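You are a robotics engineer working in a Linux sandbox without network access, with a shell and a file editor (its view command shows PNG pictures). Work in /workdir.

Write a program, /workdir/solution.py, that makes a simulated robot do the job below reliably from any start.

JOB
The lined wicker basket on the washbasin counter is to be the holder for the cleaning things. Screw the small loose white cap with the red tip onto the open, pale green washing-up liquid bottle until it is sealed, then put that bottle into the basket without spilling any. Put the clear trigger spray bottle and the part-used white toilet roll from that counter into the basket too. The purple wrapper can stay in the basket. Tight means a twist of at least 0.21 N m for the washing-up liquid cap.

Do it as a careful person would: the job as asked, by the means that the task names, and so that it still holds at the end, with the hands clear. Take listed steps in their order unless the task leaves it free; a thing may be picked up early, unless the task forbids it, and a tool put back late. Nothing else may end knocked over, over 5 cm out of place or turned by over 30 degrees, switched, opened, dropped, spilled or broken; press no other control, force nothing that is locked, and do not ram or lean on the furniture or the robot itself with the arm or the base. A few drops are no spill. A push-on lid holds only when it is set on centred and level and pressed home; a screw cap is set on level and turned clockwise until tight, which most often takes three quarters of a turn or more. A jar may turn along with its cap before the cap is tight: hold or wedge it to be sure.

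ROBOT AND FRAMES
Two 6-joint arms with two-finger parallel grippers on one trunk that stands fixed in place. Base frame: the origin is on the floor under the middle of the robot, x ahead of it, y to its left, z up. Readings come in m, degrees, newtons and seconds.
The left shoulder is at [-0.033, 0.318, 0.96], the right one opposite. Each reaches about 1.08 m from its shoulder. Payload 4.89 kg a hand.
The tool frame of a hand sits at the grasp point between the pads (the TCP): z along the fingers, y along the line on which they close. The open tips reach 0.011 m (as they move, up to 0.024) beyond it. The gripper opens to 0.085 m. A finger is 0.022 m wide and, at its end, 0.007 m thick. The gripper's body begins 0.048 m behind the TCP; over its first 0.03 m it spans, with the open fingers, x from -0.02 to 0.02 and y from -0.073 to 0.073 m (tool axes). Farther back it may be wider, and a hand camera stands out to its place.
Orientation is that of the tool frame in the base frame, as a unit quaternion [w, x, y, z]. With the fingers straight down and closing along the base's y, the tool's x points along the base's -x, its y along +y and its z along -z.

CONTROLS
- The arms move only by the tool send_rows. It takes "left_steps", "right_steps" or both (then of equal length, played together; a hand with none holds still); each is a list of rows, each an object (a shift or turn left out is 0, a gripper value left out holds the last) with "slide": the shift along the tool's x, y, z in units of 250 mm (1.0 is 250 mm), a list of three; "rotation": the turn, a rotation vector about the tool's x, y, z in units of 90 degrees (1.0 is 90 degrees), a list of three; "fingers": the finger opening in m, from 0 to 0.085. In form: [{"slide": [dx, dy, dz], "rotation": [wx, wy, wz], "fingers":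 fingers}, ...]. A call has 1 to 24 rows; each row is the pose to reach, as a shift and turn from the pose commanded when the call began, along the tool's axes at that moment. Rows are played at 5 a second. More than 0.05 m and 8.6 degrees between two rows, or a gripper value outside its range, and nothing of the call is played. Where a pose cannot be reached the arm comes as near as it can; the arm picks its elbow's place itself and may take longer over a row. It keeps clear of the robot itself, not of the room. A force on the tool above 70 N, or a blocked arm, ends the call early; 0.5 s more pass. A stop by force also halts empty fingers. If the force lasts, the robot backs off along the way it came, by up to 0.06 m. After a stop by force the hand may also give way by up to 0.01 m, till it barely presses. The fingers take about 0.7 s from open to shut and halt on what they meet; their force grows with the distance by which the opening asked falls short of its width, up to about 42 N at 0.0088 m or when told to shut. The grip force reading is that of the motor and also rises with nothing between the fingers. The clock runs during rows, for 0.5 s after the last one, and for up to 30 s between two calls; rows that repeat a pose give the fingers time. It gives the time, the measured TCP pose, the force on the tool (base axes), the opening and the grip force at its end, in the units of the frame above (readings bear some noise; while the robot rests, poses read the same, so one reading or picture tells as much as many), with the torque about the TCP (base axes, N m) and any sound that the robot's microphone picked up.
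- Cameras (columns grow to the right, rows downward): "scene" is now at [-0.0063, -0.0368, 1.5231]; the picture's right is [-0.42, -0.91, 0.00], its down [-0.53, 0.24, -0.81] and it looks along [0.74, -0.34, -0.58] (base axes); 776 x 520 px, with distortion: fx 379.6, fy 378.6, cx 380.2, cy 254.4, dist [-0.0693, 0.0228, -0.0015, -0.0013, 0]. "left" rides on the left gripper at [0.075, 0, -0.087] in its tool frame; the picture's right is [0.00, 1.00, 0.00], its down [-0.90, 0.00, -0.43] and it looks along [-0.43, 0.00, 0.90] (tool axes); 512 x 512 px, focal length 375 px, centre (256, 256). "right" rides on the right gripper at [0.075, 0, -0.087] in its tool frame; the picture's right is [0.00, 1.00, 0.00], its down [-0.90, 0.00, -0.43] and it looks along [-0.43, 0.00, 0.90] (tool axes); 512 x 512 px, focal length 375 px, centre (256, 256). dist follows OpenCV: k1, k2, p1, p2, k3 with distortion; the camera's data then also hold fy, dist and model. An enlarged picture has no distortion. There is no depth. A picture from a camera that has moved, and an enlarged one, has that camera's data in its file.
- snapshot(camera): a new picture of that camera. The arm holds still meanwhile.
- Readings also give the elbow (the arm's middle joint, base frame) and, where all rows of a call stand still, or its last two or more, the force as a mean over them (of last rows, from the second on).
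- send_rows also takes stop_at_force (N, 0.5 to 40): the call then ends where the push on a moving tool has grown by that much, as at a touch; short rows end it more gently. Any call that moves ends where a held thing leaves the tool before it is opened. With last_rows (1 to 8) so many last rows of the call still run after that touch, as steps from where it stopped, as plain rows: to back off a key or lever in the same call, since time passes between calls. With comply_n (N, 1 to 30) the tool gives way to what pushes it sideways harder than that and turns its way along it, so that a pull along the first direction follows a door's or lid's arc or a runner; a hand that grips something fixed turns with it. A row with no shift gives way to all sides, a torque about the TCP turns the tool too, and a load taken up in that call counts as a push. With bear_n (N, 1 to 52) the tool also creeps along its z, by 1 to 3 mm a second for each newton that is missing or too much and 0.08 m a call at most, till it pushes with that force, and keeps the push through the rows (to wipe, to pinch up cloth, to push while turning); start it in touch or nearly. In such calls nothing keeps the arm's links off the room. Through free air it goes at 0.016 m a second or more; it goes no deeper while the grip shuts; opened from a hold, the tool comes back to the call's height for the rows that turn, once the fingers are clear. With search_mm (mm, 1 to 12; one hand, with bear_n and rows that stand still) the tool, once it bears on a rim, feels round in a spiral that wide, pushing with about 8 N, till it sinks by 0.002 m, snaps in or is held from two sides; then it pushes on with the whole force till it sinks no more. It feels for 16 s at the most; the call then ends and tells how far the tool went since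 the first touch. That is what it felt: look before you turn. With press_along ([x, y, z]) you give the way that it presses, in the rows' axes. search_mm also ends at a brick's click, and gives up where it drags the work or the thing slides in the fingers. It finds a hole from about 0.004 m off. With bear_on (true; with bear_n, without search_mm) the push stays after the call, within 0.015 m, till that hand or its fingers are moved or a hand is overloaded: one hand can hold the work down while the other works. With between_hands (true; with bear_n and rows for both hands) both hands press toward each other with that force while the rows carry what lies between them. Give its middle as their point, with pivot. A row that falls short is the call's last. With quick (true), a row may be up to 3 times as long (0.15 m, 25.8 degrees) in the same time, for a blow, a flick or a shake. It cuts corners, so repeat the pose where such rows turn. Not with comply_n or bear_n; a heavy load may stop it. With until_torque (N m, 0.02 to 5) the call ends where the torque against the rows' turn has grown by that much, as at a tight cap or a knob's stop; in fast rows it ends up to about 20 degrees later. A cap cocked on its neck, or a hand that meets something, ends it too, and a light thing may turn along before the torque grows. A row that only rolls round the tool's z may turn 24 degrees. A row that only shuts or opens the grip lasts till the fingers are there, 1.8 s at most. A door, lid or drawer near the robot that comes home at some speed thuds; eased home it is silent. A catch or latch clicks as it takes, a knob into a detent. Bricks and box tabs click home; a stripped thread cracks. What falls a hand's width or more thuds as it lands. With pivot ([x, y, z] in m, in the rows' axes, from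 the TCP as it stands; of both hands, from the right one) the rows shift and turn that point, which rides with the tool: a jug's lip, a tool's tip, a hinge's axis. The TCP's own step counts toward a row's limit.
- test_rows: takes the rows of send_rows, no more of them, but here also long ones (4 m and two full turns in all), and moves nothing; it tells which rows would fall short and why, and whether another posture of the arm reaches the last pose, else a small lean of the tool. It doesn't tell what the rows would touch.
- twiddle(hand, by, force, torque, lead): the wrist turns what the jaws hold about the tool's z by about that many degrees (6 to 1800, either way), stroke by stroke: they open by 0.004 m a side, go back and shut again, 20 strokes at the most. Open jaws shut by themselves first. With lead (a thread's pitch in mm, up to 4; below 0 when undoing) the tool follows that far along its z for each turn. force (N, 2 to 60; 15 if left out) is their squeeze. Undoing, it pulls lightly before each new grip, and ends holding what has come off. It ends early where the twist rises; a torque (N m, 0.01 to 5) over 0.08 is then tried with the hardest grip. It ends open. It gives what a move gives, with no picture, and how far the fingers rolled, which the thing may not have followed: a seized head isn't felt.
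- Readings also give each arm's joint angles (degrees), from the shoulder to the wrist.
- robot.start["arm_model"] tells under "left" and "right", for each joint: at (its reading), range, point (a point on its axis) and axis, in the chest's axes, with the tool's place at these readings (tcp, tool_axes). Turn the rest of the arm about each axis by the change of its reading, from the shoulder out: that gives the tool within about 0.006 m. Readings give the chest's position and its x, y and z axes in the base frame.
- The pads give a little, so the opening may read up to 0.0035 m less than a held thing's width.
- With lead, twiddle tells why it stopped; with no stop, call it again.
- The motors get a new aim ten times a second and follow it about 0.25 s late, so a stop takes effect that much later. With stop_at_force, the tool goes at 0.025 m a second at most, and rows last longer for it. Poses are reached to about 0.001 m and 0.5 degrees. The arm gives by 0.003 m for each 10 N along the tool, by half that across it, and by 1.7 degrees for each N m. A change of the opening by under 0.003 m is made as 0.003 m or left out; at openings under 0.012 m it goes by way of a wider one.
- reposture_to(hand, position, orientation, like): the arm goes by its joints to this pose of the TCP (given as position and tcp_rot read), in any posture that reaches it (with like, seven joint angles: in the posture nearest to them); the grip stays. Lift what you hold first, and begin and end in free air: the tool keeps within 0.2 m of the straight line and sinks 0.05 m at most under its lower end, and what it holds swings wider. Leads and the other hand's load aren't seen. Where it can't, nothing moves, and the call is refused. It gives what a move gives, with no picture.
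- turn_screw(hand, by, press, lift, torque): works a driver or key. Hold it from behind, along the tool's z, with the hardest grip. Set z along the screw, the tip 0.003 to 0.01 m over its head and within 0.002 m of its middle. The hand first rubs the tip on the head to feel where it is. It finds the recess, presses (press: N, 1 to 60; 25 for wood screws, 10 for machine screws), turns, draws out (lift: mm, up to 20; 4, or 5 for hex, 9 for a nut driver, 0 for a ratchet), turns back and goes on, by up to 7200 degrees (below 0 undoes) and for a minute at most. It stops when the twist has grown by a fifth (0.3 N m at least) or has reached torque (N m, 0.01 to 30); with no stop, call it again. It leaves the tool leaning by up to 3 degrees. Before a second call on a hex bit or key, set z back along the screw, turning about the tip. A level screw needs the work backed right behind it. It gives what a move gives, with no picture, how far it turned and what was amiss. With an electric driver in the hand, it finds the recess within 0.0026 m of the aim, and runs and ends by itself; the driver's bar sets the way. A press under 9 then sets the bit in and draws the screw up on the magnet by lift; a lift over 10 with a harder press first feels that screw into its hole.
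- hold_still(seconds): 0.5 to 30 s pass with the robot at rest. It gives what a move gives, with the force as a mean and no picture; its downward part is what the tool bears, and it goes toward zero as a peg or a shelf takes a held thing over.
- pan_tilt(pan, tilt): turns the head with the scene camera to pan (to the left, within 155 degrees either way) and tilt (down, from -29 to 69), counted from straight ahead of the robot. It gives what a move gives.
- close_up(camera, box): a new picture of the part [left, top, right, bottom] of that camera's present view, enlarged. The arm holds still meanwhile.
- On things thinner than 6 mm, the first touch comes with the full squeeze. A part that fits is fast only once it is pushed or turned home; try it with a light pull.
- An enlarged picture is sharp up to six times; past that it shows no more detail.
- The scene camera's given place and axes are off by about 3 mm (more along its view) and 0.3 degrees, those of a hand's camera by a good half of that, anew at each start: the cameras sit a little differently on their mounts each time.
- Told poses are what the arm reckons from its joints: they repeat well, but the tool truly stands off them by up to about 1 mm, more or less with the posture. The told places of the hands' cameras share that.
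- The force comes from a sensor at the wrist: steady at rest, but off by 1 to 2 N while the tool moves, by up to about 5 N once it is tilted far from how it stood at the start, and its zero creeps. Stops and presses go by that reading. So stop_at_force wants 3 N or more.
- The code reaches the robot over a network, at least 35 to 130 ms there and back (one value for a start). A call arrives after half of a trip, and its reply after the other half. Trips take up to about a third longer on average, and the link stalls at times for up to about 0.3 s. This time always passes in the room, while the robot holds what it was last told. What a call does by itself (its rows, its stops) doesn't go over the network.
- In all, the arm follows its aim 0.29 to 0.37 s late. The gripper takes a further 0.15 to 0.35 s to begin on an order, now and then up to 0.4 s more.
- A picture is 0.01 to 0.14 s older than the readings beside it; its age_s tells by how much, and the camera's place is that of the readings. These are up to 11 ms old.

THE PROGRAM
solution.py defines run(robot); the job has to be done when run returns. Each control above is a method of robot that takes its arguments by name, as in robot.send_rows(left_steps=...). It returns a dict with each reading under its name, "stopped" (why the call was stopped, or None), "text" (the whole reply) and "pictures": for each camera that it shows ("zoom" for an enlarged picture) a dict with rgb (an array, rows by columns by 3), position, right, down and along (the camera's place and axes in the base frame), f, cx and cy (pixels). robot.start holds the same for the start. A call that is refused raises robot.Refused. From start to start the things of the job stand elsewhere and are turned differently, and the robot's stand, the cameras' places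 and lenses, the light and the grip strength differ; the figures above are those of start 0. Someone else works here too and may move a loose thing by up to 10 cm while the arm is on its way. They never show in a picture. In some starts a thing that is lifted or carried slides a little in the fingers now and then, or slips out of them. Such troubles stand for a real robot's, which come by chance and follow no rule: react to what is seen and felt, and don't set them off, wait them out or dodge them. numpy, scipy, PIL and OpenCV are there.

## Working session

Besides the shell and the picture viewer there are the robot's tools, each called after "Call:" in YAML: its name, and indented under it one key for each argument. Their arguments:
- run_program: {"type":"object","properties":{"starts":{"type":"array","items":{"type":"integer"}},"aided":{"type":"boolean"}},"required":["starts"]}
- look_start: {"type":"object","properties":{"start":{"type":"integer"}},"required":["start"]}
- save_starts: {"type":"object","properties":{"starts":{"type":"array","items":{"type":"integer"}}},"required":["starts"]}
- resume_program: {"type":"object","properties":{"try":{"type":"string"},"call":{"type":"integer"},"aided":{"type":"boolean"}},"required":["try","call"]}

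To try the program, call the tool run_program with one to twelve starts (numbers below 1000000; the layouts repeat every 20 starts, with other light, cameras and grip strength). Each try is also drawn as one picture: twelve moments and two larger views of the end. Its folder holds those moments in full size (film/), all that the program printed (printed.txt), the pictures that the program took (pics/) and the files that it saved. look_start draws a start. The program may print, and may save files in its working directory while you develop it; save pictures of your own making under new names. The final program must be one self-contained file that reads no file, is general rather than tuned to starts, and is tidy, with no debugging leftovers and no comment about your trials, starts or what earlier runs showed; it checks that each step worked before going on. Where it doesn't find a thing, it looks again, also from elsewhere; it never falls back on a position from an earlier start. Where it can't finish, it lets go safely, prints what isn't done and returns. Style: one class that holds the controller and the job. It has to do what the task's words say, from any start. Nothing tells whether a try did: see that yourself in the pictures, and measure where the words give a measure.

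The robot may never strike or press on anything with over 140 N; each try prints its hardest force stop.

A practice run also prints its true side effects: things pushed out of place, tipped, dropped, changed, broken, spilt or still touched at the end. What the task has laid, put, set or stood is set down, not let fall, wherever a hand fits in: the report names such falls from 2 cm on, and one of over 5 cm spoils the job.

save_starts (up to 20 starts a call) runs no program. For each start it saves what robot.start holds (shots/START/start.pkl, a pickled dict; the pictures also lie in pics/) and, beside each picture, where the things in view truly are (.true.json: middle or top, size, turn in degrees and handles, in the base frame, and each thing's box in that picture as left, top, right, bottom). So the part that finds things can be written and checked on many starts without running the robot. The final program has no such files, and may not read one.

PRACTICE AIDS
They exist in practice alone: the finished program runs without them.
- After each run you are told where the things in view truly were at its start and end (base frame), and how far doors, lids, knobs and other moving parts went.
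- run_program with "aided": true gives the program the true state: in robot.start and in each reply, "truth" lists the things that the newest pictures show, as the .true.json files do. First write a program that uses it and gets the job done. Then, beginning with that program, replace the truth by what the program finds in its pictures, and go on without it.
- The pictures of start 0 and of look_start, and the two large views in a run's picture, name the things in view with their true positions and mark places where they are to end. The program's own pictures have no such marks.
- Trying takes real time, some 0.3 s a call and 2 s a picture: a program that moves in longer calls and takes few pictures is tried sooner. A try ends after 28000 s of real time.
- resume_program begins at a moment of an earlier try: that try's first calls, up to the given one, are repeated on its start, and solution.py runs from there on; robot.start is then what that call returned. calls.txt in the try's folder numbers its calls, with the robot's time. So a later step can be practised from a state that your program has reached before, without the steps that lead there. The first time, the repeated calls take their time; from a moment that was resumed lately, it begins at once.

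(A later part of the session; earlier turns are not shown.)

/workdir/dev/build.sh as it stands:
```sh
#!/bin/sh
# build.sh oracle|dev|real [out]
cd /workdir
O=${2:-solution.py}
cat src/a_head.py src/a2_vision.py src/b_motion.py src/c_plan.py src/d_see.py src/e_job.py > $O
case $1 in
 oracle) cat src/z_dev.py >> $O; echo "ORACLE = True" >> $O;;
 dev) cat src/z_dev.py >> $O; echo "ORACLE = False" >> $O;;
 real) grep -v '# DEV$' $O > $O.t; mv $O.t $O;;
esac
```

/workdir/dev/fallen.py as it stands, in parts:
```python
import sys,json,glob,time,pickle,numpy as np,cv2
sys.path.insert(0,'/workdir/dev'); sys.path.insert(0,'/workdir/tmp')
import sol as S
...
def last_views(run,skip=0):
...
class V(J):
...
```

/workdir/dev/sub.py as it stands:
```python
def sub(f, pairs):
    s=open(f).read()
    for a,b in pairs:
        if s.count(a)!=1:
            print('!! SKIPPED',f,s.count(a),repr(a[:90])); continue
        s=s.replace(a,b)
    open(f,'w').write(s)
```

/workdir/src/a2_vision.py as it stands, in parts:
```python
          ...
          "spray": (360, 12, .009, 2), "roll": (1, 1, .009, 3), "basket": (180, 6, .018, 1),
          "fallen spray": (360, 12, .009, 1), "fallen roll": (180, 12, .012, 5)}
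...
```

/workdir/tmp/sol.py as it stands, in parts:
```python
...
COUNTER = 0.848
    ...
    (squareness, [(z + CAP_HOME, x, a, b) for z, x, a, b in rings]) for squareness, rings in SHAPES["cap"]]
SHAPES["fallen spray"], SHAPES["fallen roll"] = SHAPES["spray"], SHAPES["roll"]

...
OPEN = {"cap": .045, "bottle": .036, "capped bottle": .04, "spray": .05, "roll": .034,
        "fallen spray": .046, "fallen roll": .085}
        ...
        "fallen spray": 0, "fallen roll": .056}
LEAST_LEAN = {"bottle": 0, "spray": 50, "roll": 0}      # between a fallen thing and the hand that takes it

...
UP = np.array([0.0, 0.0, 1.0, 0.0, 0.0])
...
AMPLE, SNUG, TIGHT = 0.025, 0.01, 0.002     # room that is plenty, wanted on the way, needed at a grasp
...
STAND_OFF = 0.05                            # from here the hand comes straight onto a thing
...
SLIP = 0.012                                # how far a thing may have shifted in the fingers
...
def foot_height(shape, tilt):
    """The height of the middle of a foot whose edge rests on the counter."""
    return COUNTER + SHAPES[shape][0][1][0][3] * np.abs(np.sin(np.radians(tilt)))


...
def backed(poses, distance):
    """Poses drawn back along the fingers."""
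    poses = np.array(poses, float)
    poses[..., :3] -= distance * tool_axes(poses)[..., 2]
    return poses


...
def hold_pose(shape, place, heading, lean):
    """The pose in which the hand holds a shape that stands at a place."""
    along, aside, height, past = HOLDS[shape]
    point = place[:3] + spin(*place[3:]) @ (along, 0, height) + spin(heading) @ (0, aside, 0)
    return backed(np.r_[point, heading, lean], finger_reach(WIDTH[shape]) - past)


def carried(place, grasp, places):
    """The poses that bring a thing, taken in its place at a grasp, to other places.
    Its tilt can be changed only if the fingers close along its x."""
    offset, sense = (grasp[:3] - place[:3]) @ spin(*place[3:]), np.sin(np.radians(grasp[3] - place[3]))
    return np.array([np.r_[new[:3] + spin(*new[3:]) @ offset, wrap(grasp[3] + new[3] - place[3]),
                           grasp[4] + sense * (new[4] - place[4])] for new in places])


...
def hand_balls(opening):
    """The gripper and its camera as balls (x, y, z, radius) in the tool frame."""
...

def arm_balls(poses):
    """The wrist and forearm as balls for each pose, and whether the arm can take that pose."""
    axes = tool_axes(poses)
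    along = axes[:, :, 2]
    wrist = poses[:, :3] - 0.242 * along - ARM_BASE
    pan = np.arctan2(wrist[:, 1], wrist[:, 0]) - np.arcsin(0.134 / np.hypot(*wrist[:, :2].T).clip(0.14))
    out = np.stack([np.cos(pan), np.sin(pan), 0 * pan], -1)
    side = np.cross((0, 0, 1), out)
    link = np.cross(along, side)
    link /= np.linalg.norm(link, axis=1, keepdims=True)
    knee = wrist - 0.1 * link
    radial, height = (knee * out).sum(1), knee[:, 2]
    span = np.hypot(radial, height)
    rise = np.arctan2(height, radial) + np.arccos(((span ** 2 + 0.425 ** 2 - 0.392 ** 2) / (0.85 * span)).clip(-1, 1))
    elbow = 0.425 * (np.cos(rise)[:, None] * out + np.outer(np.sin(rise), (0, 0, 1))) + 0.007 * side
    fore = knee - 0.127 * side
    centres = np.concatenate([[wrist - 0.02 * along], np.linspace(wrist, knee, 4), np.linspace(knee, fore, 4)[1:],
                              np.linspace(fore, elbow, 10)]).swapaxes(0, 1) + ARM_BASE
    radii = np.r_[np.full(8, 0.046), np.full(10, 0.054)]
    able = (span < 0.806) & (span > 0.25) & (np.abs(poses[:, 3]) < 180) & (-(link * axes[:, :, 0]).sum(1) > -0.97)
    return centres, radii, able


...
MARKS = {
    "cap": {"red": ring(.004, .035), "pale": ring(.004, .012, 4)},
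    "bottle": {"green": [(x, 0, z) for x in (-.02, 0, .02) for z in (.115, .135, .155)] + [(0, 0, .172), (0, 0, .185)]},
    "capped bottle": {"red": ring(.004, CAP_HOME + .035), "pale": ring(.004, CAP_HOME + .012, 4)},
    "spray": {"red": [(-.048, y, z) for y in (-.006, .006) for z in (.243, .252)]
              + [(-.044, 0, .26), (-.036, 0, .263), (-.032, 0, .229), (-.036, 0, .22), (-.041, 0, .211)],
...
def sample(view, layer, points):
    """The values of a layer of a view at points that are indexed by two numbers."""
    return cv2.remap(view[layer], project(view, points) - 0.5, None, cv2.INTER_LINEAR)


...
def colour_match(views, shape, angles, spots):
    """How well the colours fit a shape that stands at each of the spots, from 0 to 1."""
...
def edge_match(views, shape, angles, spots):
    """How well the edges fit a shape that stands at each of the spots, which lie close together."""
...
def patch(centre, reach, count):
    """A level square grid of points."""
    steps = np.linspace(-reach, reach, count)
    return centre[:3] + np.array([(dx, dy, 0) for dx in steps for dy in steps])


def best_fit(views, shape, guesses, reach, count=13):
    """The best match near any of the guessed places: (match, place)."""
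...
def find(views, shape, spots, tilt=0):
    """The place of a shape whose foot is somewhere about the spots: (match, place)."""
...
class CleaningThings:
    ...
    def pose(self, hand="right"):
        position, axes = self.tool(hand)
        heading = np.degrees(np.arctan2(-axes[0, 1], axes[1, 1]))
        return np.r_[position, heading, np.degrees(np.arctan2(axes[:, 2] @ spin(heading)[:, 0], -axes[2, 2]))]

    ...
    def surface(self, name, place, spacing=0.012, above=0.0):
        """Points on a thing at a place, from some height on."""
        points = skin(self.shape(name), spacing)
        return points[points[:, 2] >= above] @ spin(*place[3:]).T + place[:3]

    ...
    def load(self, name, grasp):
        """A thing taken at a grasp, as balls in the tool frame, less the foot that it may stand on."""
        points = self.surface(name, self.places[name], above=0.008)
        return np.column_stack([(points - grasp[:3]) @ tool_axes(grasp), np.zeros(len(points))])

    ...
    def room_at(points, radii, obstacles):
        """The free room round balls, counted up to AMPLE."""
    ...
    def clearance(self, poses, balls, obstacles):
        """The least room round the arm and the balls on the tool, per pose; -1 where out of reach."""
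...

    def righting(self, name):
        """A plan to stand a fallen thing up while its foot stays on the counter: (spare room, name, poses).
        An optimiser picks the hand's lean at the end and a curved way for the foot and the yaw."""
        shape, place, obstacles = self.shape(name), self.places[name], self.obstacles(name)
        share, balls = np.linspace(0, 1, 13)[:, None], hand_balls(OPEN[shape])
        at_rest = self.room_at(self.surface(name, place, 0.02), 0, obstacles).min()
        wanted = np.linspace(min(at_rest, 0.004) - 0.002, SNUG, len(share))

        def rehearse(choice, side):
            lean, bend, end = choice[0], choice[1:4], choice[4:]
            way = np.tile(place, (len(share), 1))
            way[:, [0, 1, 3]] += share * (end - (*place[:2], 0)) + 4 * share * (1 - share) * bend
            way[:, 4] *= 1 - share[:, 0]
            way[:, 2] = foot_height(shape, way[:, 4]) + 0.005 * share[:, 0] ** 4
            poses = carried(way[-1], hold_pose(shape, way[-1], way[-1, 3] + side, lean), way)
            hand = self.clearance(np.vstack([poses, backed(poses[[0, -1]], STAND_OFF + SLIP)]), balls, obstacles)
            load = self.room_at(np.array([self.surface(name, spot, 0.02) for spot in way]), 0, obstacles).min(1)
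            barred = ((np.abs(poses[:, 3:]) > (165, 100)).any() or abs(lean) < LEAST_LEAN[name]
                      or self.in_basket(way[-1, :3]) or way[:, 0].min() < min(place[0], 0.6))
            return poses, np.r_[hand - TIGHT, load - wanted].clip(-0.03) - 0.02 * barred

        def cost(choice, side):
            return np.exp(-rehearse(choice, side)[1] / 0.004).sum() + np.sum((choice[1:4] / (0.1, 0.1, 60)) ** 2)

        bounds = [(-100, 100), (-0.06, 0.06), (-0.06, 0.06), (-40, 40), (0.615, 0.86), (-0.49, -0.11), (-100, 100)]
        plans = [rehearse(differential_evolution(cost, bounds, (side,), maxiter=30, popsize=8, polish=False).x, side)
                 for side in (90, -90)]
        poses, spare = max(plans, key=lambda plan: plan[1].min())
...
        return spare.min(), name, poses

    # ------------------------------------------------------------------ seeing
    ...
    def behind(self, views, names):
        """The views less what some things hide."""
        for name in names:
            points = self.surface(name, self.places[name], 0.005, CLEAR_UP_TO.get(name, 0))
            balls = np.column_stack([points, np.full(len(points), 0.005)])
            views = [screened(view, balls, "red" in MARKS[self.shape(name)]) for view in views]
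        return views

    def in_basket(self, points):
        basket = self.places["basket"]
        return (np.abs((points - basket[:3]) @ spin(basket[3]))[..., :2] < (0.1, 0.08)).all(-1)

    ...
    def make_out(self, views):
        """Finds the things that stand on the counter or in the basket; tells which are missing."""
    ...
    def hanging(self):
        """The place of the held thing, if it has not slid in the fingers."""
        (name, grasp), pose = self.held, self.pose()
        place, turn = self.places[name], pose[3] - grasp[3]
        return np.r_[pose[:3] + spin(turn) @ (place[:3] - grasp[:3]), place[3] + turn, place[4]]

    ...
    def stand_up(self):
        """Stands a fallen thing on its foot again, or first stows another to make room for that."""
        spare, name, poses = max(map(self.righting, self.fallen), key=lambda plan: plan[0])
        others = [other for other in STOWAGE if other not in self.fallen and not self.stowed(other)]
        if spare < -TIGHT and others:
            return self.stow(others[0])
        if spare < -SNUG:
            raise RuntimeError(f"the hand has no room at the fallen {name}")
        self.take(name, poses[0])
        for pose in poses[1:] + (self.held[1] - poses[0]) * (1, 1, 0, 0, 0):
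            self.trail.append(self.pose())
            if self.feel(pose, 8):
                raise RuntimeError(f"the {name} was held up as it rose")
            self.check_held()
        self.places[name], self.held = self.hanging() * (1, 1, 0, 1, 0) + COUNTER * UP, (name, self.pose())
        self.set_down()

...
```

```bash
cd /workdir && grep -n "took spray" -A28 runs/047_start8005/full.txt | cut -c1-175; python - <<'EOF'
import pickle
L=pickle.load(open('/workdir/runs/047_start8005/log.pkl','rb'))
for l in L:
    if 790<l['time']<845: print(l['tag'],l['time'],[(t['centre'],t['tilt'],t['yaw']) for t in l['truth'] if 'glass cl' in t['name']])
EOF
```

```text
185:  took spray 798.2 0.0348 29.0 [-0.5, 0.9, -0.3]
186-     . send_rows 800.2 [  0.4377  -0.4154   0.9185 -13.4545   4.6219] [-0.8, 0.2, -2.3] [0.11, -0.16, 0.13] 0.0343 29.1 
187-     . send_rows 802.2 [  0.4426  -0.4176   0.9429 -15.4037  -2.6727] [-1.0, -0.1, -2.9] [0.15, -0.1, 0.1] 0.0343 29.1 
188-     . send_rows 804.2 [  0.4511  -0.4155   0.9666 -20.2178  -9.8809] [0.1, -0.3, -2.3] [0.08, 0.13, 0.0] 0.0343 29.3 
189-     . send_rows 806.2 [  0.4669  -0.4103   0.9874 -24.2718 -17.162 ] [-0.6, -2.1, -1.7] [0.21, -0.08, -0.07] 0.0343 28.7 
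190-     . send_rows 808.2 [  0.4854  -0.4019   1.0068 -30.9774 -24.6624] [0.6, -1.9, -1.4] [0.22, 0.04, -0.06] 0.0343 28.8 
191-     . send_rows 810.3 [  0.5091  -0.3937   1.0232 -38.8112 -31.9441] [0.3, -1.4, -2.1] [0.12, 0.01, -0.05] 0.0343 28.9 
192-     . send_rows 812.5 [  0.5359  -0.3883   1.0365 -47.4021 -39.3618] [-0.3, -1.7, -2.3] [0.2, 0.02, -0.1] 0.0343 28.9 
193-     . send_rows 814.7 [  0.5618  -0.3849   1.0479 -57.0611 -46.4958] [0.1, -2.0, -2.9] [0.33, 0.16, -0.05] 0.0343 28.9 
194-     . send_rows 816.9 [  0.5859  -0.3873   1.0553 -68.7599 -53.7446] [-0.4, -1.8, -4.1] [0.4, 0.07, -0.05] 0.0343 28.8 
195-     . send_rows 819.3 [  0.6038  -0.3931   1.0599 -81.412  -60.8844] [0.3, -0.7, -3.3] [0.23, 0.06, 0.12] 0.0343 28.6 
196-     . send_rows 821.8 [  0.6122  -0.3984   1.0624 -94.7437 -68.5912] [1.1, 0.7, -4.3] [0.31, 0.01, 0.25] 0.0343 28.7 
197-     . send_rows 824.4 [   0.6087   -0.4015    1.0613 -109.9405  -75.4577] [1.4, 0.6, 1.5] [0.1, -0.2, 0.2] 0.0343 28.9 
198-     . send_rows 825.6 [   0.6087   -0.4014    1.0612 -110.1294  -75.6126] [1.4, 0.7, -1.7] [0.11, -0.26, 0.15] 0.0343 29.2 stopped in row 3 (right hand): the force on the
199-     . send_rows 827.0 [   0.6086   -0.4013    1.0612 -110.0707  -75.6374] [0.9, 1.1, -2.5] [0.27, -0.11, 0.18] 0.0455 0.1 
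200-     . send_rows 829.6 [   0.5876   -0.4577    1.0767 -110.1294  -75.6126] [1.3, 1.3, -1.8] [0.21, -0.09, 0.2] 0.0455 0.1 
201-     . send_rows 831.4 [   0.5876   -0.4577    1.0767 -110.1294  -75.6126] [1.3, 1.4, -2.4] [0.27, -0.11, 0.19] 0.0 21.9 
202-     . send_rows 833.0 [   0.5876   -0.4577    1.0767 -110.1294  -75.6126] [1.4, 1.6, -2.2] [0.25, -0.1, 0.2] 0.038 0.0 
203-NOTE heard: thud, thud 838.9 [  0.54   -0.268   1.295 -14.173   9.816]
204-     . send_rows 838.9 [  0.5398  -0.2685   1.2954 -14.1732   9.8164] [-0.2, -0.4, -2.0] [0.05, -0.11, 0.02] 0.038 0.0 
205-     . send_rows 841.1 [ 0.533  -0.2403  1.3281 -0.09   22.485 ] [-1.0, 1.7, -1.8] [-0.2, -0.26, -0.05] 0.038 0.0 
206-  TILT spray 90 [0.425, -0.499, 0.027] 841.1
207-     . send_rows 844.2 [ 0.6841 -0.3999  1.2819  0.2289  6.6521] [-0.7, 1.1, -1.3] [-0.15, -0.14, 0.01] 0.038 0.1 
208-  TILT spray 90 [0.425, -0.499, 0.027] 844.2
209-     . send_rows 847.0 [  0.6052  -0.2912   1.1795 -22.3432  38.4253] [-0.6, 2.0, -1.8] [-0.25, -0.25, -0.1] 0.038 0.2 
210-  TILT spray 90 [0.425, -0.499, 0.027] 847.0
211-     . send_rows 849.2 [ 0.5539 -0.4109  1.1371  0.0652 42.5603] [-0.3, 2.5, -1.7] [-0.23, -0.21, -0.19] 0.038 0.2 
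212-  TILT spray 90 [0.425, -0.499, 0.027] 849.2
213-     . send_rows 851.6 [ 0.5922 -0.508   1.1567 27.0072 42.5067] [-0.6, 1.4, -1.4] [-0.07, -0.21, -0.09] 0.038 0.1 
confirm:spray 792.6 [([0.52, -0.416, 0.875], 90, -100.0)]
survey53 841.1 [([0.425, -0.499, 0.027], 90, 71.0)]
survey53 844.2 [([0.425, -0.499, 0.027], 90, 71.0)]
```

```bash
cd /workdir && python - <<'EOF'
import sys; sys.path.insert(0,'dev')
from sub import sub
s=open('src/c_plan.py').read()
s=s[:s.index('    def righting')]+'''    def righting(self, name):
        """A plan to stand a fallen thing up while its foot stays on the counter: (spare room, name, poses, spot).
        An optimiser picks the angle between thing and hand, the spot, and a bent way for the foot and the yaw."""
        shape, place, obstacles = self.shape(name), self.places[name], self.obstacles(name)
        share, balls = np.linspace(0, 1, 13)[:, None], hand_balls(OPEN[shape])
        at_rest = self.room_at(self.surface(name, place, 0.02), 0, obstacles).min()
        wanted = np.linspace(min(at_rest, 0.004) - 0.002, SNUG, len(share))

        def rehearse(choice, side):
            lean, bend, end = -np.sign(side * place[4]) * choice[0], choice[1:4], choice[4:]
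            way = np.tile(place, (len(share), 1))
            way[:, [0, 1, 3]] += share * (end - (*place[:2], 0)) + 4 * share * (1 - share) * bend
            way[:, 4] *= 1 - share[:, 0]
            way[:, 2] = foot_height(shape, way[:, 4]) + 0.005 * share[:, 0] ** 4
            poses = carried(way[-1], hold_pose(shape, way[-1], way[-1, 3] + side, lean), way)
            hand = self.clearance(np.vstack([poses, backed(poses[[0, -1]], STAND_OFF + SLIP)]), balls, obstacles)
            load = self.room_at(np.array([self.surface(name, spot, 0.02) for spot in way]), 0, obstacles).min(1)
            barred = abs(poses[:, 3]).max() > 165 or self.in_basket(way[-1, :3]) or way[:, 0].min() < min(place[0], 0.6)
            return np.r_[hand - TIGHT, load - wanted].clip(-0.03) - 0.04 * barred, poses, way[-1]

        def cost(choice, side):
            return np.exp(-rehearse(choice, side)[0] / 0.004).sum() + np.sum((choice[1:] / (0.1, 0.1, 60, np.inf, np.inf, 90)) ** 2)

        bounds = [(LEAST_ANGLE[name], 100), (-.06, .06), (-.06, .06), (-40, 40), (.635, .86), (-.49, -.11), (-110, 110)]
        plans = [rehearse(differential_evolution(cost, bounds, (side,), maxiter=30, popsize=8, polish=False).x, side)
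                 for side in (90, -90)]
        spare, poses, spot = max(plans, key=lambda plan: plan[0].min())
        print("  righting", name, spare.min().round(4), spare.argmin(), poses[0].round(2), poses[-1].round(2))  # DEV
        return spare.min(), name, poses, spot

'''
s=s.replace('''            return np.exp(-rehearse(choice, side)[0] / 0.004).sum() + np.sum((choice[1:] / (0.1, 0.1, 60, np.inf, np.inf, 90)) ** 2)
''','''            winding = np.sum((choice[[1, 2, 3, 6]] / (0.1, 0.1, 60, 120)) ** 2)
            return np.exp(-rehearse(choice, side)[0] / 0.004).sum() + winding
''')
open('src/c_plan.py','w').write(s)
sub('src/a_head.py',[('LEAST_LEAN = {"bottle": 0, "spray": 50, "roll": 0}      #','LEAST_ANGLE = {"bottle": -10, "spray": 50, "roll": -10}     #')])
sub('src/e_job.py',[
('spare, name, poses = max','spare, name, poses, spot = max'),
('''        self.places[name], self.held = self.hanging() * (1, 1, 0, 1, 0) + COUNTER * UP, (name, self.pose())
''','''        self.places[name], self.held = spot, (name, poses[-1])
'''),
('''        for pose in poses[1:] + (self.held[1] - poses[0]) * (1, 1, 0, 0, 0):
''','''        for pose in poses[1:] + (self.held[1] - poses[0]) * (1, 1, 0, 0, 0):
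'''),
])
EOF
dev/build.sh dev tmp/sol.py; cat > tmp/g.py <<'EOF'
import sys; sys.path.insert(0,'dev')
from fallen import *
for k in (0,3):
    views=last_views('047_start8005',k); j=V({}); j.capped=j.run_down=True; j.make_out(views); j.places.pop('spray',None)
    vs=j.behind(views,set(j.places)); sh='fallen spray'
    for g in ([.649,-.439,.871,260,90],[.649,-.439,.8755,260,90],[.667,-.438,.871,264,90]):
        m,p=S.best_fit(vs,sh,[np.array(g)],.003)
        print(m,p,S.colour_match(vs,sh,p[3:],p[None,:3]),S.edge_match(vs,sh,p[3:],p[None,:3]))
    def redness(tilt):
        h=S.foot_height(sh,tilt)+S.MARKS[sh]['red'][0][2]*np.cos(np.radians(tilt)); L=S.patch(np.array([.65,-.42,h]),.3,150)
        r=sum(S.sample(v,'red',L[None]) for v in vs)[0]; return round(tilt,1),r.max().round(2),L[r.argmax()]
    print(sorted(map(redness,np.degrees(np.arccos(np.arange(-.06,1,.02)))),key=lambda r:-r[1])[:7])
    for t in (90,88.9): print(S.find(vs,sh,S.SPOTS+(0,0,S.foot_height(sh,t)-S.COUNTER),t))
EOF
python tmp/g.py | grep -v "^    "
```

```text
0.18597074933287705 [  0.646  -0.438   0.871 260.     90.   ] [0.444] [0.245]
0.18006158394917166 [  0.646  -0.438   0.875 260.     90.   ] [0.441] [0.237]
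0.11135693138742751 [  0.667  -0.438   0.871 264.     90.   ] [0.415] [0.156]
[(np.float64(90.0), np.float32(3.0), array([ 0.427, -0.366,  0.871])), (np.float64(88.9), np.float32(3.0), array([ 0.422, -0.366,  0.876])), (np.float64(87.7), np.float32(3.0), array([ 0.422, -0.366,  0.881])), (np.float64(91.1), np.float32(2.86), array([ 0.427, -0.366,  0.866])), (np.float64(86.6), np.float32(2.83), array([ 0.427, -0.366,  0.886])), (np.float64(92.3), np.float32(2.0), array([ 0.431, -0.362,  0.861])), (np.float64(85.4), np.float32(1.99), array([ 0.427, -0.37 ,  0.89 ]))]
(np.float64(0.11160258517844512), array([  0.667,  -0.438,   0.871, 264.   ,  90.   ]))
(np.float64(0.11043280165814764), array([  0.667,  -0.439,   0.871, 264.   ,  88.9  ]))
0.18199096600271147 [  0.646  -0.438   0.871 260.     90.   ] [0.42] [0.247]
0.18006839318113238 [  0.646  -0.439   0.875 260.     90.   ] [0.438] [0.238]
0.1132395814970444 [  0.667  -0.439   0.871 264.     90.   ] [0.421] [0.157]
[(np.float64(91.1), np.float32(3.0), array([ 0.427, -0.366,  0.866])), (np.float64(90.0), np.float32(3.0), array([ 0.422, -0.366,  0.871])), (np.float64(88.9), np.float32(3.0), array([ 0.422, -0.366,  0.876])), (np.float64(87.7), np.float32(3.0), array([ 0.422, -0.366,  0.881])), (np.float64(86.6), np.float32(2.67), array([ 0.431, -0.366,  0.886])), (np.float64(93.4), np.float32(2.0), array([ 0.427, -0.358,  0.856])), (np.float64(92.3), np.float32(2.0), array([ 0.427, -0.362,  0.861]))]
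(np.float64(0.11385183351468767), array([  0.667,  -0.439,   0.871, 264.   ,  90.   ]))
(np.float64(0.1118718758785035), array([  0.667,  -0.439,   0.871, 264.   ,  88.9  ]))
```

```bash
cd /workdir && sed -i 's/"fallen spray": (360, 12, .009, 1)/"fallen spray": (360, 8, .024, 1)/' src/a2_vision.py && dev/build.sh dev tmp/sol.py; (python dev/fallen.py 047_start8005::0 047_start8005::1 040_start7281 > tmp/f1.txt 2>&1 &) ; python dev/fallen.py 040_start7259 032_start324:bottle 045_start8000 > tmp/f2.txt 2>&1; sleep 15; cat tmp/f1.txt tmp/f2.txt | grep -v "^    basket\|^    spray\|^    roll"; dev/build.sh dev; echo 'PRESET.update(capped=True, run_down=True, sealed=True)' >> solution.py
```

```text
    capped bottle m0.11 [ 0.801 -0.486  0.848 11.25   0.   ]
040_start7259 missing ['bottle'] 16s
    capped bottle m0.56 [  0.804  -0.342   0.869  90.    -91.146]
  left [] 12s
  righting bottle -0.001 0 [ 0.6  -0.34  0.86  0.   99.96] [ 0.72 -0.38  1.06 56.67  8.82]
  plan 50s
    capped bottle m0.07 [  0.689  -0.303   0.848 161.25    0.   ]
032_start324 missing ['bottle'] 17s
    capped bottle m0.40 [  0.775  -0.348   0.858  52.5   -28.358]
  left [] 13s
  righting bottle -0.0055 0 [  0.7   -0.29   1.04 -37.5   16.18] [  0.72  -0.34   1.06   1.59 -12.17]
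  plan 57s
    capped bottle m0.13 [ 0.733 -0.487  0.848 18.75   0.   ]
045_start8000 missing ['bottle'] 16s
    capped bottle m0.48 [  0.752  -0.355   0.869 116.25  -88.854]
  left [] 13s
  righting bottle 0.002 15 [   0.57   -0.44    0.89 -153.75  -41.77] [  0.68  -0.39   1.05 -95.36  47.09]
  plan 67s
```

Call:
resume_program:
  try: "045_start8005"
  call: 198
  aided: true

```text
start 8005: the program ran to its end; ended at 770 s after 141 calls; force stops 0; side effects: none; picture: runs/048_start8005/film.png
truly, at the start (base frame, m): washing-up liquid bottle middle [0.816, -0.377, 0.944], turned -130.0 degrees; lined wicker basket middle [0.707, -0.226, 0.948], turned 180.0 degrees; glass cleaner spray middle [0.758, -0.443, 0.978], turned -166.0 degrees; part-used toilet roll middle [0.626, -0.375, 0.896], turned 96.0 degrees; dark teal towel middle [0.494, 0.342, 1.288], its own corners [[0.61, 0.316, 0.894], [0.386, 0.372, 0.886], [0.362, 0.341, 1.283], [0.593, 0.292, 1.274]], 7% lying open; heater cord middle [0.304, -0.848, 1.34]
truly, at the end (base frame, m): washing-up liquid bottle middle [0.748, -0.182, 0.956], turned -28.0 degrees; lined wicker basket middle [0.704, -0.22, 0.948], turned 178.0 degrees; glass cleaner spray middle [0.75, -0.256, 0.99], turned 179.0 degrees; part-used toilet roll middle [0.651, -0.204, 0.909], turned -158.0 degrees; red spray trigger middle [0.791, -0.257, 1.079], turned to -0.0 degrees (shut 0.0, open 22.0); hot tap knob middle [0.826, -0.733, 1.096], turned to 0.0 degrees (shut 0.0, open 90.0); washing-up liquid cap middle [0.749, -0.181, 1.059], turned 176.0 degrees; dark teal towel middle [0.494, 0.342, 1.288], its own corners [[0.61, 0.316, 0.894], [0.386, 0.372, 0.886], [0.362, 0.341, 1.283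], [0.593, 0.292, 1.274]], 7% lying open; hand soap pump middle [0.803, -0.828, 1.039], slid to -0.0 (shut 0.0, open 0.012)
truly, parts that move: blue tap lever turns from 0 (shut) to 90 (open) degrees: 0 at the start, 0 to 0 on the way, 0 at the end; hot tap knob turns from 0 (shut) to 90 (open) degrees: 0 at the start, 0 to 0 on the way, 0 at the end; red spray trigger turns from 0 (shut) to 22 (open) degrees: -0 at the start, -0 to -0 on the way, -0 at the end; hand soap pump slides from 0 (shut) to 12 (open) mm: -0 at the start, -0 to -0 on the way, -0 at the end
   NOTE spray m0.19 [  0.645  -0.438   0.871 260.     88.854] err 124.8 -22.1 y0
  righting spray -0.0041 12 [  0.44  -0.41   0.89 -10.    11.84] [  0.7   -0.45   1.06  91.96 -77.01]
   NOTE spray m0.20 [  0.645  -0.438   0.871 260.     88.854] err 125.1 -21.8 y0
  righting spray 0.0107 23 [  0.44  -0.41   0.89 -10.    11.67] [   0.63   -0.41    1.06 -118.78  -77.18]
   NOTE spray m0.42 [  0.646  -0.437   0.871 260.     88.854] err 126.1 -21.3 y0
Done.
```

```bash
cd /workdir && cat tmp/f1.txt | grep -v "^    basket\|^    spray\|^    roll"; dev/build.sh dev; echo 'PRESET.update(capped=True, run_down=True)' >> solution.py; awk '$4=="snapshot"{printf "%s ", $1}' runs/040_start7281/calls.txt | tail -c 420
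```

```text
    capped bottle m0.43 [  0.75   -0.182   0.859 150.      0.   ]
047_start8005 missing ['spray'] 21s
    fallen spray m0.19 [  0.645  -0.438   0.871 260.     88.854]
  left [] 46s
  righting spray -0.0001 27 [  0.44  -0.41   0.89 -10.    11.58] [   0.64   -0.44    1.06 -119.88  -77.27]
  plan 80s
    capped bottle m0.42 [  0.748  -0.181   0.859 146.25    0.   ]
047_start8005 missing ['spray'] 20s
    fallen spray m0.20 [  0.645  -0.438   0.871 260.     88.854]
  left [] 46s
  righting spray 0.0093 22 [  0.44  -0.41   0.89 -10.    12.08] [   0.63   -0.41    1.06 -115.34  -76.77]
  plan 46s
    capped bottle m0.40 [ 0.762 -0.182  0.859 -7.5    0.   ]
040_start7281 missing ['roll'] 16s
    fallen roll m0.62 [ 0.733 -0.432  0.882 87.    90.   ]
  left [] 22s
  righting roll 0.004 0 [ 0.8  -0.44  0.89 -3.   -1.54] [ 0.63 -0.42  0.92 -0.77 88.46]
  plan 16s
58 60 62 64 67 73 75 77 79 81 83 87 91 93 95 97 137 139 141 143 145 147 151 155 157 159 190 192 194 196 198 200 203 207 209 211 220 222 224 226 228 230 233 237 239 241 248 250 252 254 256 258 260 262 264 266 268 270 272 274 276 278 280 282 284 286 288 290 292 294 296 298 300 302 304 306 308 310 312 314 316 318 320 322 324 326 328 330 332 334 336 338 340 342 344 346 348 350 352 354 356 358 360 362 364 366 368 370 372 
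```

Call:
resume_program:
  try: "040_start7259"
  call: 121
  aided: true

```text
start 7259: the program ran to its end; ended at 1297 s after 370 calls; force stops 0; side effects: none; picture: runs/049_start7259/film.png
truly, at the start (base frame, m): washing-up liquid bottle middle [0.863, -0.377, 0.944], turned 55.0 degrees; lined wicker basket middle [0.707, -0.226, 0.948], turned 180.0 degrees; glass cleaner spray middle [0.757, -0.478, 0.978], turned 172.0 degrees; part-used toilet roll middle [0.615, -0.406, 0.896], turned 39.0 degrees; dark teal towel middle [0.494, 0.342, 1.288], its own corners [[0.611, 0.316, 0.894], [0.387, 0.371, 0.885], [0.362, 0.341, 1.284], [0.593, 0.292, 1.274]], 7% lying open
truly, at the end (base frame, m): washing-up liquid bottle middle [0.708, -0.345, 0.871], turned 89.0 degrees; lined wicker basket middle [0.706, -0.224, 0.948], turned 180.0 degrees; glass cleaner spray middle [0.75, -0.258, 0.99], turned 180.0 degrees; part-used toilet roll middle [0.652, -0.21, 0.909], turned 39.0 degrees; washing-up liquid cap middle [0.605, -0.341, 0.865], turned -95.0 degrees; purple toilet roll pack middle [0.718, -0.232, 0.869]; dark teal towel middle [0.494, 0.342, 1.288], its own corners [[0.611, 0.316, 0.894], [0.387, 0.371, 0.885], [0.362, 0.341, 1.284], [0.593, 0.292, 1.274]], 7% lying open
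truly, parts that move: hand soap pump slides from 0 (shut) to 12 (open) mm: -0 at the start, -0 to -0 on the way, -0 at the end; red spray trigger turns from 0 (shut) to 22 (open) degrees: -0 at the start, -0 to -0 on the way, -0 at the end; hot tap knob turns from 0 (shut) to 90 (open) degrees: 0 at the start, 0 to 0 on the way, 0 at the end; blue tap lever turns from 0 (shut) to 90 (open) degrees: 0 at the start, 0 to 0 on the way, 0 at the end
1.051 -0.01  96.895]
Trouble: row 1 steps farther than a row can; nothing moved
   NOTE bottle m0.55 [  0.804  -0.343   0.869  90.    -90.   ] err 96.0 2.0 y1
  righting bottle 0.002 15 [ 0.6  -0.34  0.87  0.   95.29] [ 0.79 -0.45  1.06  6.08  5.29]
NOTE right hand out of reach, approached as far as the arm can: row 15 (row 15: joint 4 at its end (1 is at the shoulder); short by 0.007 m and 0.0 degrees) 920.0 [ 0.588 -0.416  1.036 -0.077 95.028]
Trouble: row 1 steps farther than a row can; nothing moved
   NOTE bottle m0.56 [  0.804  -0.343   0.869  90.    -90.   ] err 96.0 2.0 y1
  righting bottle 0.002 15 [ 0.6  -0.34  0.87  0.   97.56] [ 0.82 -0.45  1.06  6.73  7.56]
NOTE right hand out of reach, approached as far as the arm can: row 12 (row 12: joint 4 at its end (1 is at the shoulder); short by 0.007 m and 1.0 degrees) 1011.8 [ 0.591 -0.423  1.052 -0.01  96.971]
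Trouble: row 1 steps farther than a row can; nothing moved
   NOTE bottle m0.57 [  0.804  -0.343   0.869  90.    -90.   ] err 96.0 2.0 y1
  righting bottle 0.002 15 [ 0.6  -0.34  0.87  0.   96.8 ] [ 0.76 -0.45  1.06  3.9   6.8 ]
NOTE right hand out of reach, approached as far as the arm can: row 13 (row 13: joint 4 at its end (1 is at the shoulder); short by 0.006 m and 0.0 degrees) 1103.6 [ 0.59  -0.421  1.047  0.104 96.647]
Trouble: row 1 steps farther than a row can; nothing moved
   NOTE bottle m0.55 [  0.804  -0.343   0.869  90.    -90.   ] err 96.0 2.0 y1
  righting bottle 0.002 15 [ 0.6  -0.34  0.87  0.   89.68] [ 0.76 -0.45  1.06  9.53 -0.32]
NOTE right hand out of reach, approached as far as the arm can: row 24 (row 24: joint 4 at its end (1 is at the shoulder); short by 0.006 m and 0.0 degrees) 1199.2 [ 0.581 -0.403  0.997  0.162 89.757]
NOTE right hand out of reach, approached as far as the arm can: row 1 (row 1: joint 4 at its end (1 is at the shoulder); short by 0.008 m and 0.0 degrees) 1200.1 [ 0.581 -0.401  0.994 -0.406 89.351]
Trouble: row 1 steps farther than a row can; nothing moved
   NOTE bottle m0.55 [  0.804  -0.342   0.869  90.    -91.146] err 96.3 2.7 y1
  righting bottle 0.002 15 [ 0.6  -0.34  0.87  0.   86.29] [ 0.75 -0.45  1.06  2.57 -4.85]
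NOTE right hand out of reach, approached as far as the arm can: row 16 (row 16: joint 4 at its end (1 is at the shoulder); short by 0.006 m and 0.0 degrees) 1296.5 [ 0.586 -0.372  0.958 -0.078 86.112]
Trouble: row 1 steps farther than a row can; nothing moved
Not done: the cap is not screwed tight; the bottle is not in the basket
```

```bash
cd /workdir && python - <<'EOF'
import sys; sys.path.insert(0,'dev')
from sub import sub
sub('src/a_head.py',[
('''    able = (span < 0.806) & (span > 0.25) & (np.abs(poses[:, 3]) < 180) & (-(link * axes[:, :, 0]).sum(1) > -0.97)
    return centres, radii, able
''','''    bend = np.degrees(np.arctan2(link[:, 2], (link * out).sum(1))
                      - np.arctan2(height - 0.425 * np.sin(rise), radial - 0.425 * np.cos(rise)))
    able = (span < 0.806) & (span > 0.25) & (np.abs(poses[:, 3]) < 180) & ((link * axes[:, :, 0]).sum(1) < 0.97)
    return centres, radii, able & (-145 < bend) & (bend < 174)
''')])
EOF
dev/build.sh dev tmp/sol.py; python - <<'EOF'
import sys; sys.path.insert(0,'/workdir/tmp')
import numpy as np, re
src=open('/workdir/tmp/sol.py').read().replace("return centres, radii, able & (-145 < bend) & (bend < 174)","return bend+90")
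ns={}; exec(src,ns)
print(ns['arm_balls'](np.array([[.588,-.416,1.036,0,95],[.591,-.423,1.052,0,97],[.581,-.403,.997,0,89.8],[.586,-.372,.958,0,86.1],[.6203,-.4784,.9215,100,0],[.3965,-.3962,1.2839,0,0],[.599,-.341,.8725,-2,70]])).round(1))
EOF
(python dev/fallen.py 040_start7259 > tmp/f1.txt 2>&1 &); python dev/fake.py 0 2 17 19; cat tmp/f1.txt | tail -2
```

```text
[273.  272.6 273.3 273.1 121.7  64.9 257.3]
0 8s OK cap h-10 l0 r16 up22 | arc 50..-40 | capped b h20 l20 r22 up23 m105>h-20 r15 | spray h5 l30 r25 up23>h8 r25 | roll h40 l5 r16 up23>h-5 r5 
2 18s OK spray h14 l0 r25>h14 r25 at [ 0.75 -0.45] | bottle h-30 l20 r10>h-30 r13 at [ 0.825 -0.375] | cap h-40 l0 r19 up22 | arc 50..0 | capped b h-30 l30 r17 up23 m34>h80 r24 | spray h14 l40 r25 up23>h11 r25 | roll h0 l5 r25 up23>h8 r5 
17 7s OK cap h130 l0 r12 up22 | arc 110..20 | capped b h-50 l20 r19 up23 m35>h-9 r25 | spray h14 l50 r25 up23>h99 r25 | roll h0 l0 r25 up22>h-20 r4 
19 8s OK bottle h0 l20 r18>h0 r22 at [ 0.825 -0.375] | cap h50 l0 r5 up22 | arc 50..-40 | capped b h20 l20 r25 up23 m100>h-25 r15 | spray h-8 l30 r25 up23>h0 r25 | roll h0 l5 r25 up23>h-3 r5 
```

```bash
cd /workdir && sleep 30; tail -2 tmp/f1.txt; dev/build.sh dev; echo 'PRESET.update(capped=True, run_down=True)' >> solution.py
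```

```text
  righting bottle -0.007 0 [ 0.6  -0.34  0.88  0.   41.55] [  0.66  -0.47   1.05  78.51 -49.59]
  plan 44s
```

Call:
resume_program:
  try: "040_start7259"
  call: 121
  aided: true

```text
start 7259: the program ran to its end; ended at 567 s after 150 calls; force stops 0; side effects: none; picture: runs/050_start7259/film.png
truly, at the start (base frame, m): washing-up liquid bottle middle [0.863, -0.377, 0.944], turned 55.0 degrees; lined wicker basket middle [0.707, -0.226, 0.948], turned 180.0 degrees; glass cleaner spray middle [0.757, -0.478, 0.978], turned 172.0 degrees; part-used toilet roll middle [0.615, -0.406, 0.896], turned 39.0 degrees; dark teal towel middle [0.494, 0.342, 1.288], its own corners [[0.611, 0.316, 0.894], [0.387, 0.371, 0.885], [0.362, 0.341, 1.284], [0.593, 0.292, 1.274]], 7% lying open
truly, at the end (base frame, m): washing-up liquid bottle middle [0.708, -0.345, 0.871], turned 89.0 degrees; lined wicker basket middle [0.706, -0.224, 0.948], turned 180.0 degrees; glass cleaner spray middle [0.758, -0.259, 0.99], turned 180.0 degrees; part-used toilet roll middle [0.615, -0.406, 0.896], turned 39.0 degrees; red spray trigger middle [0.797, -0.259, 1.08], turned to -0.0 degrees (shut 0.0, open 22.0); hot tap knob middle [0.826, -0.733, 1.096], turned to 0.0 degrees (shut 0.0, open 90.0); dark teal towel middle [0.494, 0.342, 1.288], its own corners [[0.611, 0.316, 0.894], [0.387, 0.371, 0.885], [0.362, 0.341, 1.284], [0.593, 0.292, 1.274]], 7% lying open; washing-up liquid cap middle [0.605, -0.341, 0.865], turned -95.0 degrees
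truly, parts that move: red spray trigger turns from 0 (shut) to 22 (open) degrees: -0 at the start, -0 to -0 on the way, -0 at the end; blue tap lever turns from 0 (shut) to 90 (open) degrees: 0 at the start, 0 to 0 on the way, 0 at the end; hot tap knob turns from 0 (shut) to 90 (open) degrees: 0 at the start, 0 to 0 on the way, 0 at the end
   NOTE bottle m0.54 [  0.804  -0.342   0.869  90.    -91.146] err 96.0 2.5 y1
  righting bottle -0.0074 0 [ 0.6  -0.34  0.88  0.   37.75] [  0.64  -0.46   1.05  74.78 -53.39]
Trouble: the hand has no room at the bottle
Trouble: the hand has no room at the bottle
Trouble: the hand has no room at the bottle
Trouble: the hand has no room at the bottle
Trouble: the hand has no room at the bottle
Trouble: the hand has no room at the bottle
Trouble: the hand has no room at the bottle
Trouble: the hand has no room at the bottle
Trouble: the hand has no room at the bottle
Not done: the cap is not screwed tight; the bottle is not in the basket; the roll is not in the basket
```

```bash
cd /workdir && dev/build.sh dev; echo 'PRESET.update(capped=True, run_down=True, sealed=True)' >> solution.py
```

```text
(no output)
```

Call:
resume_program:
  try: "040_start7281"
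  call: 248
  aided: true

```text
start 7281: the program ran to its end; ended at 726 s after 96 calls; force stops 1, the hardest at 70 N; side effects: none; picture: runs/051_start7281/film.png
truly, at the start (base frame, m): washing-up liquid bottle middle [0.87, -0.422, 0.944], turned -88.0 degrees; lined wicker basket middle [0.707, -0.226, 0.948], turned -180.0 degrees; glass cleaner spray middle [0.775, -0.445, 0.978], turned -105.0 degrees; part-used toilet roll middle [0.665, -0.4, 0.896], turned 137.0 degrees; dark teal towel middle [0.494, 0.343, 1.288], its own corners [[0.61, 0.317, 0.894], [0.386, 0.372, 0.886], [0.362, 0.341, 1.283], [0.593, 0.292, 1.274]], 7% lying open; heater cord middle [0.304, -0.848, 1.34]
truly, at the end (base frame, m): washing-up liquid bottle middle [0.759, -0.185, 0.956], turned -11.0 degrees; lined wicker basket middle [0.707, -0.226, 0.948], turned 180.0 degrees; glass cleaner spray middle [0.751, -0.259, 0.99], turned 180.0 degrees; part-used toilet roll middle [0.657, -0.204, 0.909], turned 149.0 degrees; red spray trigger middle [0.791, -0.259, 1.08], turned to -0.0 degrees (shut 0.0, open 22.0); hot tap knob middle [0.826, -0.733, 1.096], turned to 0.0 degrees (shut 0.0, open 90.0); washing-up liquid cap middle [0.76, -0.183, 1.059], turned -29.0 degrees; dark teal towel middle [0.494, 0.343, 1.288], its own corners [[0.61, 0.317, 0.894], [0.386, 0.372, 0.886], [0.362, 0.341, 1.283], [0.593, 0.292, 1.274]], 7% lying open; hand soap pump middle [0.804, -0.828, 1.039], slid to -0.0 (shut 0.0, open 0.012); purple toilet roll pack middle [0.711, -0.235, 0.868]
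truly, parts that move: red spray trigger turns from 0 (shut) to 22 (open) degrees: -0 at the start, -0 to -0 on the way, -0 at the end; blue tap lever turns from 0 (shut) to 90 (open) degrees: 0 at the start, 0 to 0 on the way, 0 at the end; hot tap knob turns from 0 (shut) to 90 (open) degrees: 0 at the start, 0 to 0 on the way, 0 at the end; hand soap pump slides from 0 (shut) to 12 (open) mm: -0 at the start, -0 to -0 on the way, -0 at the end
   NOTE roll m0.62 [ 0.733 -0.432  0.882 87.    90.   ] err -47.8 5.2 y-1
  righting roll 0.0034 0 [ 0.8  -0.44  0.89 -3.   -5.68] [ 0.63 -0.42  0.92 22.63 84.32]
   NOTE roll m0.67 [ 0.735 -0.433  0.882 87.    90.   ] err -46.3 4.2 y-1
Done.
```

```bash
cd /workdir; grep -h "survey[0-9]* \(bottle\|spray\)" runs/050_start7259/full.txt | cut -c1-110 | head -12; grep -h "survey[0-9]* bottle" runs/049_start7259/full.txt | cut -c1-110 | head -8; python - <<'EOF'
import glob,re,numpy as np
# matches of the capped bottle where it truly stands, by zone
good=[]
for f in glob.glob('/workdir/runs/03[69]_*/full.txt')+glob.glob('/workdir/runs/045_*/full.txt'):
    capped=False
    for l in open(f):
        if 'stroke' in l: capped=True
        m=re.match(r'\s+survey\d+ bottle m([\d.]+) \[\s*([\d.]+)\s+(-[\d.]+).*err (\S+) (\S+)',l)
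        if m and capped and np.hypot(float(m[4]),float(m[5]))<8: good.append((float(m[1]),float(m[3])>-.3))
g=np.array(good)
for z in (0,1): print('basket' if z else 'counter',np.sort(g[g[:,1]==z,0])[:12],(g[:,1]==z).sum())
EOF
```

```text
   survey0 bottle m0.11 [ 0.802 -0.483  0.848 30.     0.   ] err 93.5 -138.5 y-59
   survey0 spray m0.30 [  0.759  -0.48    0.848 174.      0.   ] err 1.8 -1.7 y2
   survey0 bottle m0.11 [ 0.802 -0.486  0.848 15.     0.   ] err 94.0 -141.3 y-74
   survey0 spray m0.28 [  0.759  -0.479   0.848 171.      0.   ] err 1.5 -1.4 y-1
   survey16 bottle m0.18 [ 0.885 -0.096  0.848 37.5    0.   ] err 177.0 248.9 y-52
   survey16 spray m0.27 [  0.76   -0.259   0.859 177.      0.   ] err 1.7 -0.3 y-3
   survey22 bottle m0.19 [ 0.886 -0.096  0.848 45.     0.   ] err 178.0 248.5 y-44
   survey22 spray m0.27 [  0.761  -0.26    0.859 180.      0.   ] err 2.6 -1.2 y0
   survey28 bottle m0.18 [ 0.886 -0.096  0.848 45.     0.   ] err 177.5 248.5 y-44
   survey28 spray m0.26 [  0.759  -0.259   0.859 177.      0.   ] err 1.4 -0.3 y-3
   survey34 bottle m0.19 [ 0.885 -0.097  0.848 45.     0.   ] err 177.0 248.0 y-44
   survey34 spray m0.26 [  0.76   -0.259   0.859 177.      0.   ] err 1.7 -0.3 y-3
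   survey0 bottle m0.11 [ 0.801 -0.484  0.848 26.25   0.   ] err 93.4 -138.8 y-63
   survey0 bottle m0.11 [ 0.801 -0.486  0.848 11.25   0.   ] err 93.2 -141.2 y-78
   survey15 bottle m0.11 [ 0.796 -0.488  0.848 -7.5    0.   ] err 87.5 -143.5 y84
   survey15 bottle m0.10 [ 0.801 -0.486  0.848 18.75   0.   ] err 93.1 -141.1 y-70
   survey31 bottle m0.13 [ 0.879 -0.105  0.848 33.75   0.   ] err 170.7 240.3 y-55
   survey31 bottle m0.10 [  0.788  -0.263   0.859 161.25    0.   ] err 80.0 82.3 y72
   survey47 bottle m0.13 [ 0.878 -0.104  0.848 30.     0.   ] err 170.0 240.5 y-59
   survey47 bottle m0.10 [  0.794  -0.26    0.859 165.      0.   ] err 85.5 85.0 y76
counter [0.36 0.38 0.39 0.4  0.4  0.42 0.42 0.42 0.42 0.43 0.43 0.43] 28
basket [0.28 0.28 0.29 0.3  0.3  0.31 0.32 0.33 0.35 0.36 0.37 0.38] 85
```

```bash
cd /workdir && ls && wc -l src/* && grep -n "LEAST_MATCH" -r src && cat dev/build.sh
```

```text
dev
pics
runs
shots
solution.py
src
start0
tmp
  193 src/a2_vision.py
  258 src/a_head.py
   88 src/b_motion.py
  239 src/c_plan.py
   22 src/d_aided.py
   98 src/d_see.py
  314 src/e_job.py
  136 src/z_dev.py
 1348 total
src/a2_vision.py:25:LEAST_MATCH = {"cap": .1, "bottle": .1, "capped bottle": .17, "spray": .1, "roll": .35, "basket": .15,
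src/d_see.py:29:                self.capped = find(views, "capped bottle", spots)[0] > LEAST_MATCH["capped bottle"]
src/d_see.py:34:            if match < LEAST_MATCH[self.shape(name)]:
src/d_see.py:51:            if match > LEAST_MATCH[self.shape(name)]:
src/d_see.py:79:        if match > LEAST_MATCH[self.shape(name)]:
#!/bin/sh
# build.sh oracle|dev|real [out]
cd /workdir
O=${2:-solution.py}
cat src/a_head.py src/a2_vision.py src/b_motion.py src/c_plan.py src/d_see.py src/e_job.py > $O
case $1 in
 oracle) cat src/z_dev.py >> $O; echo "ORACLE = True" >> $O;;
 dev) cat src/z_dev.py >> $O; echo "ORACLE = False" >> $O;;
 real) grep -v '# DEV$' $O > $O.t; mv $O.t $O;;
esac
```

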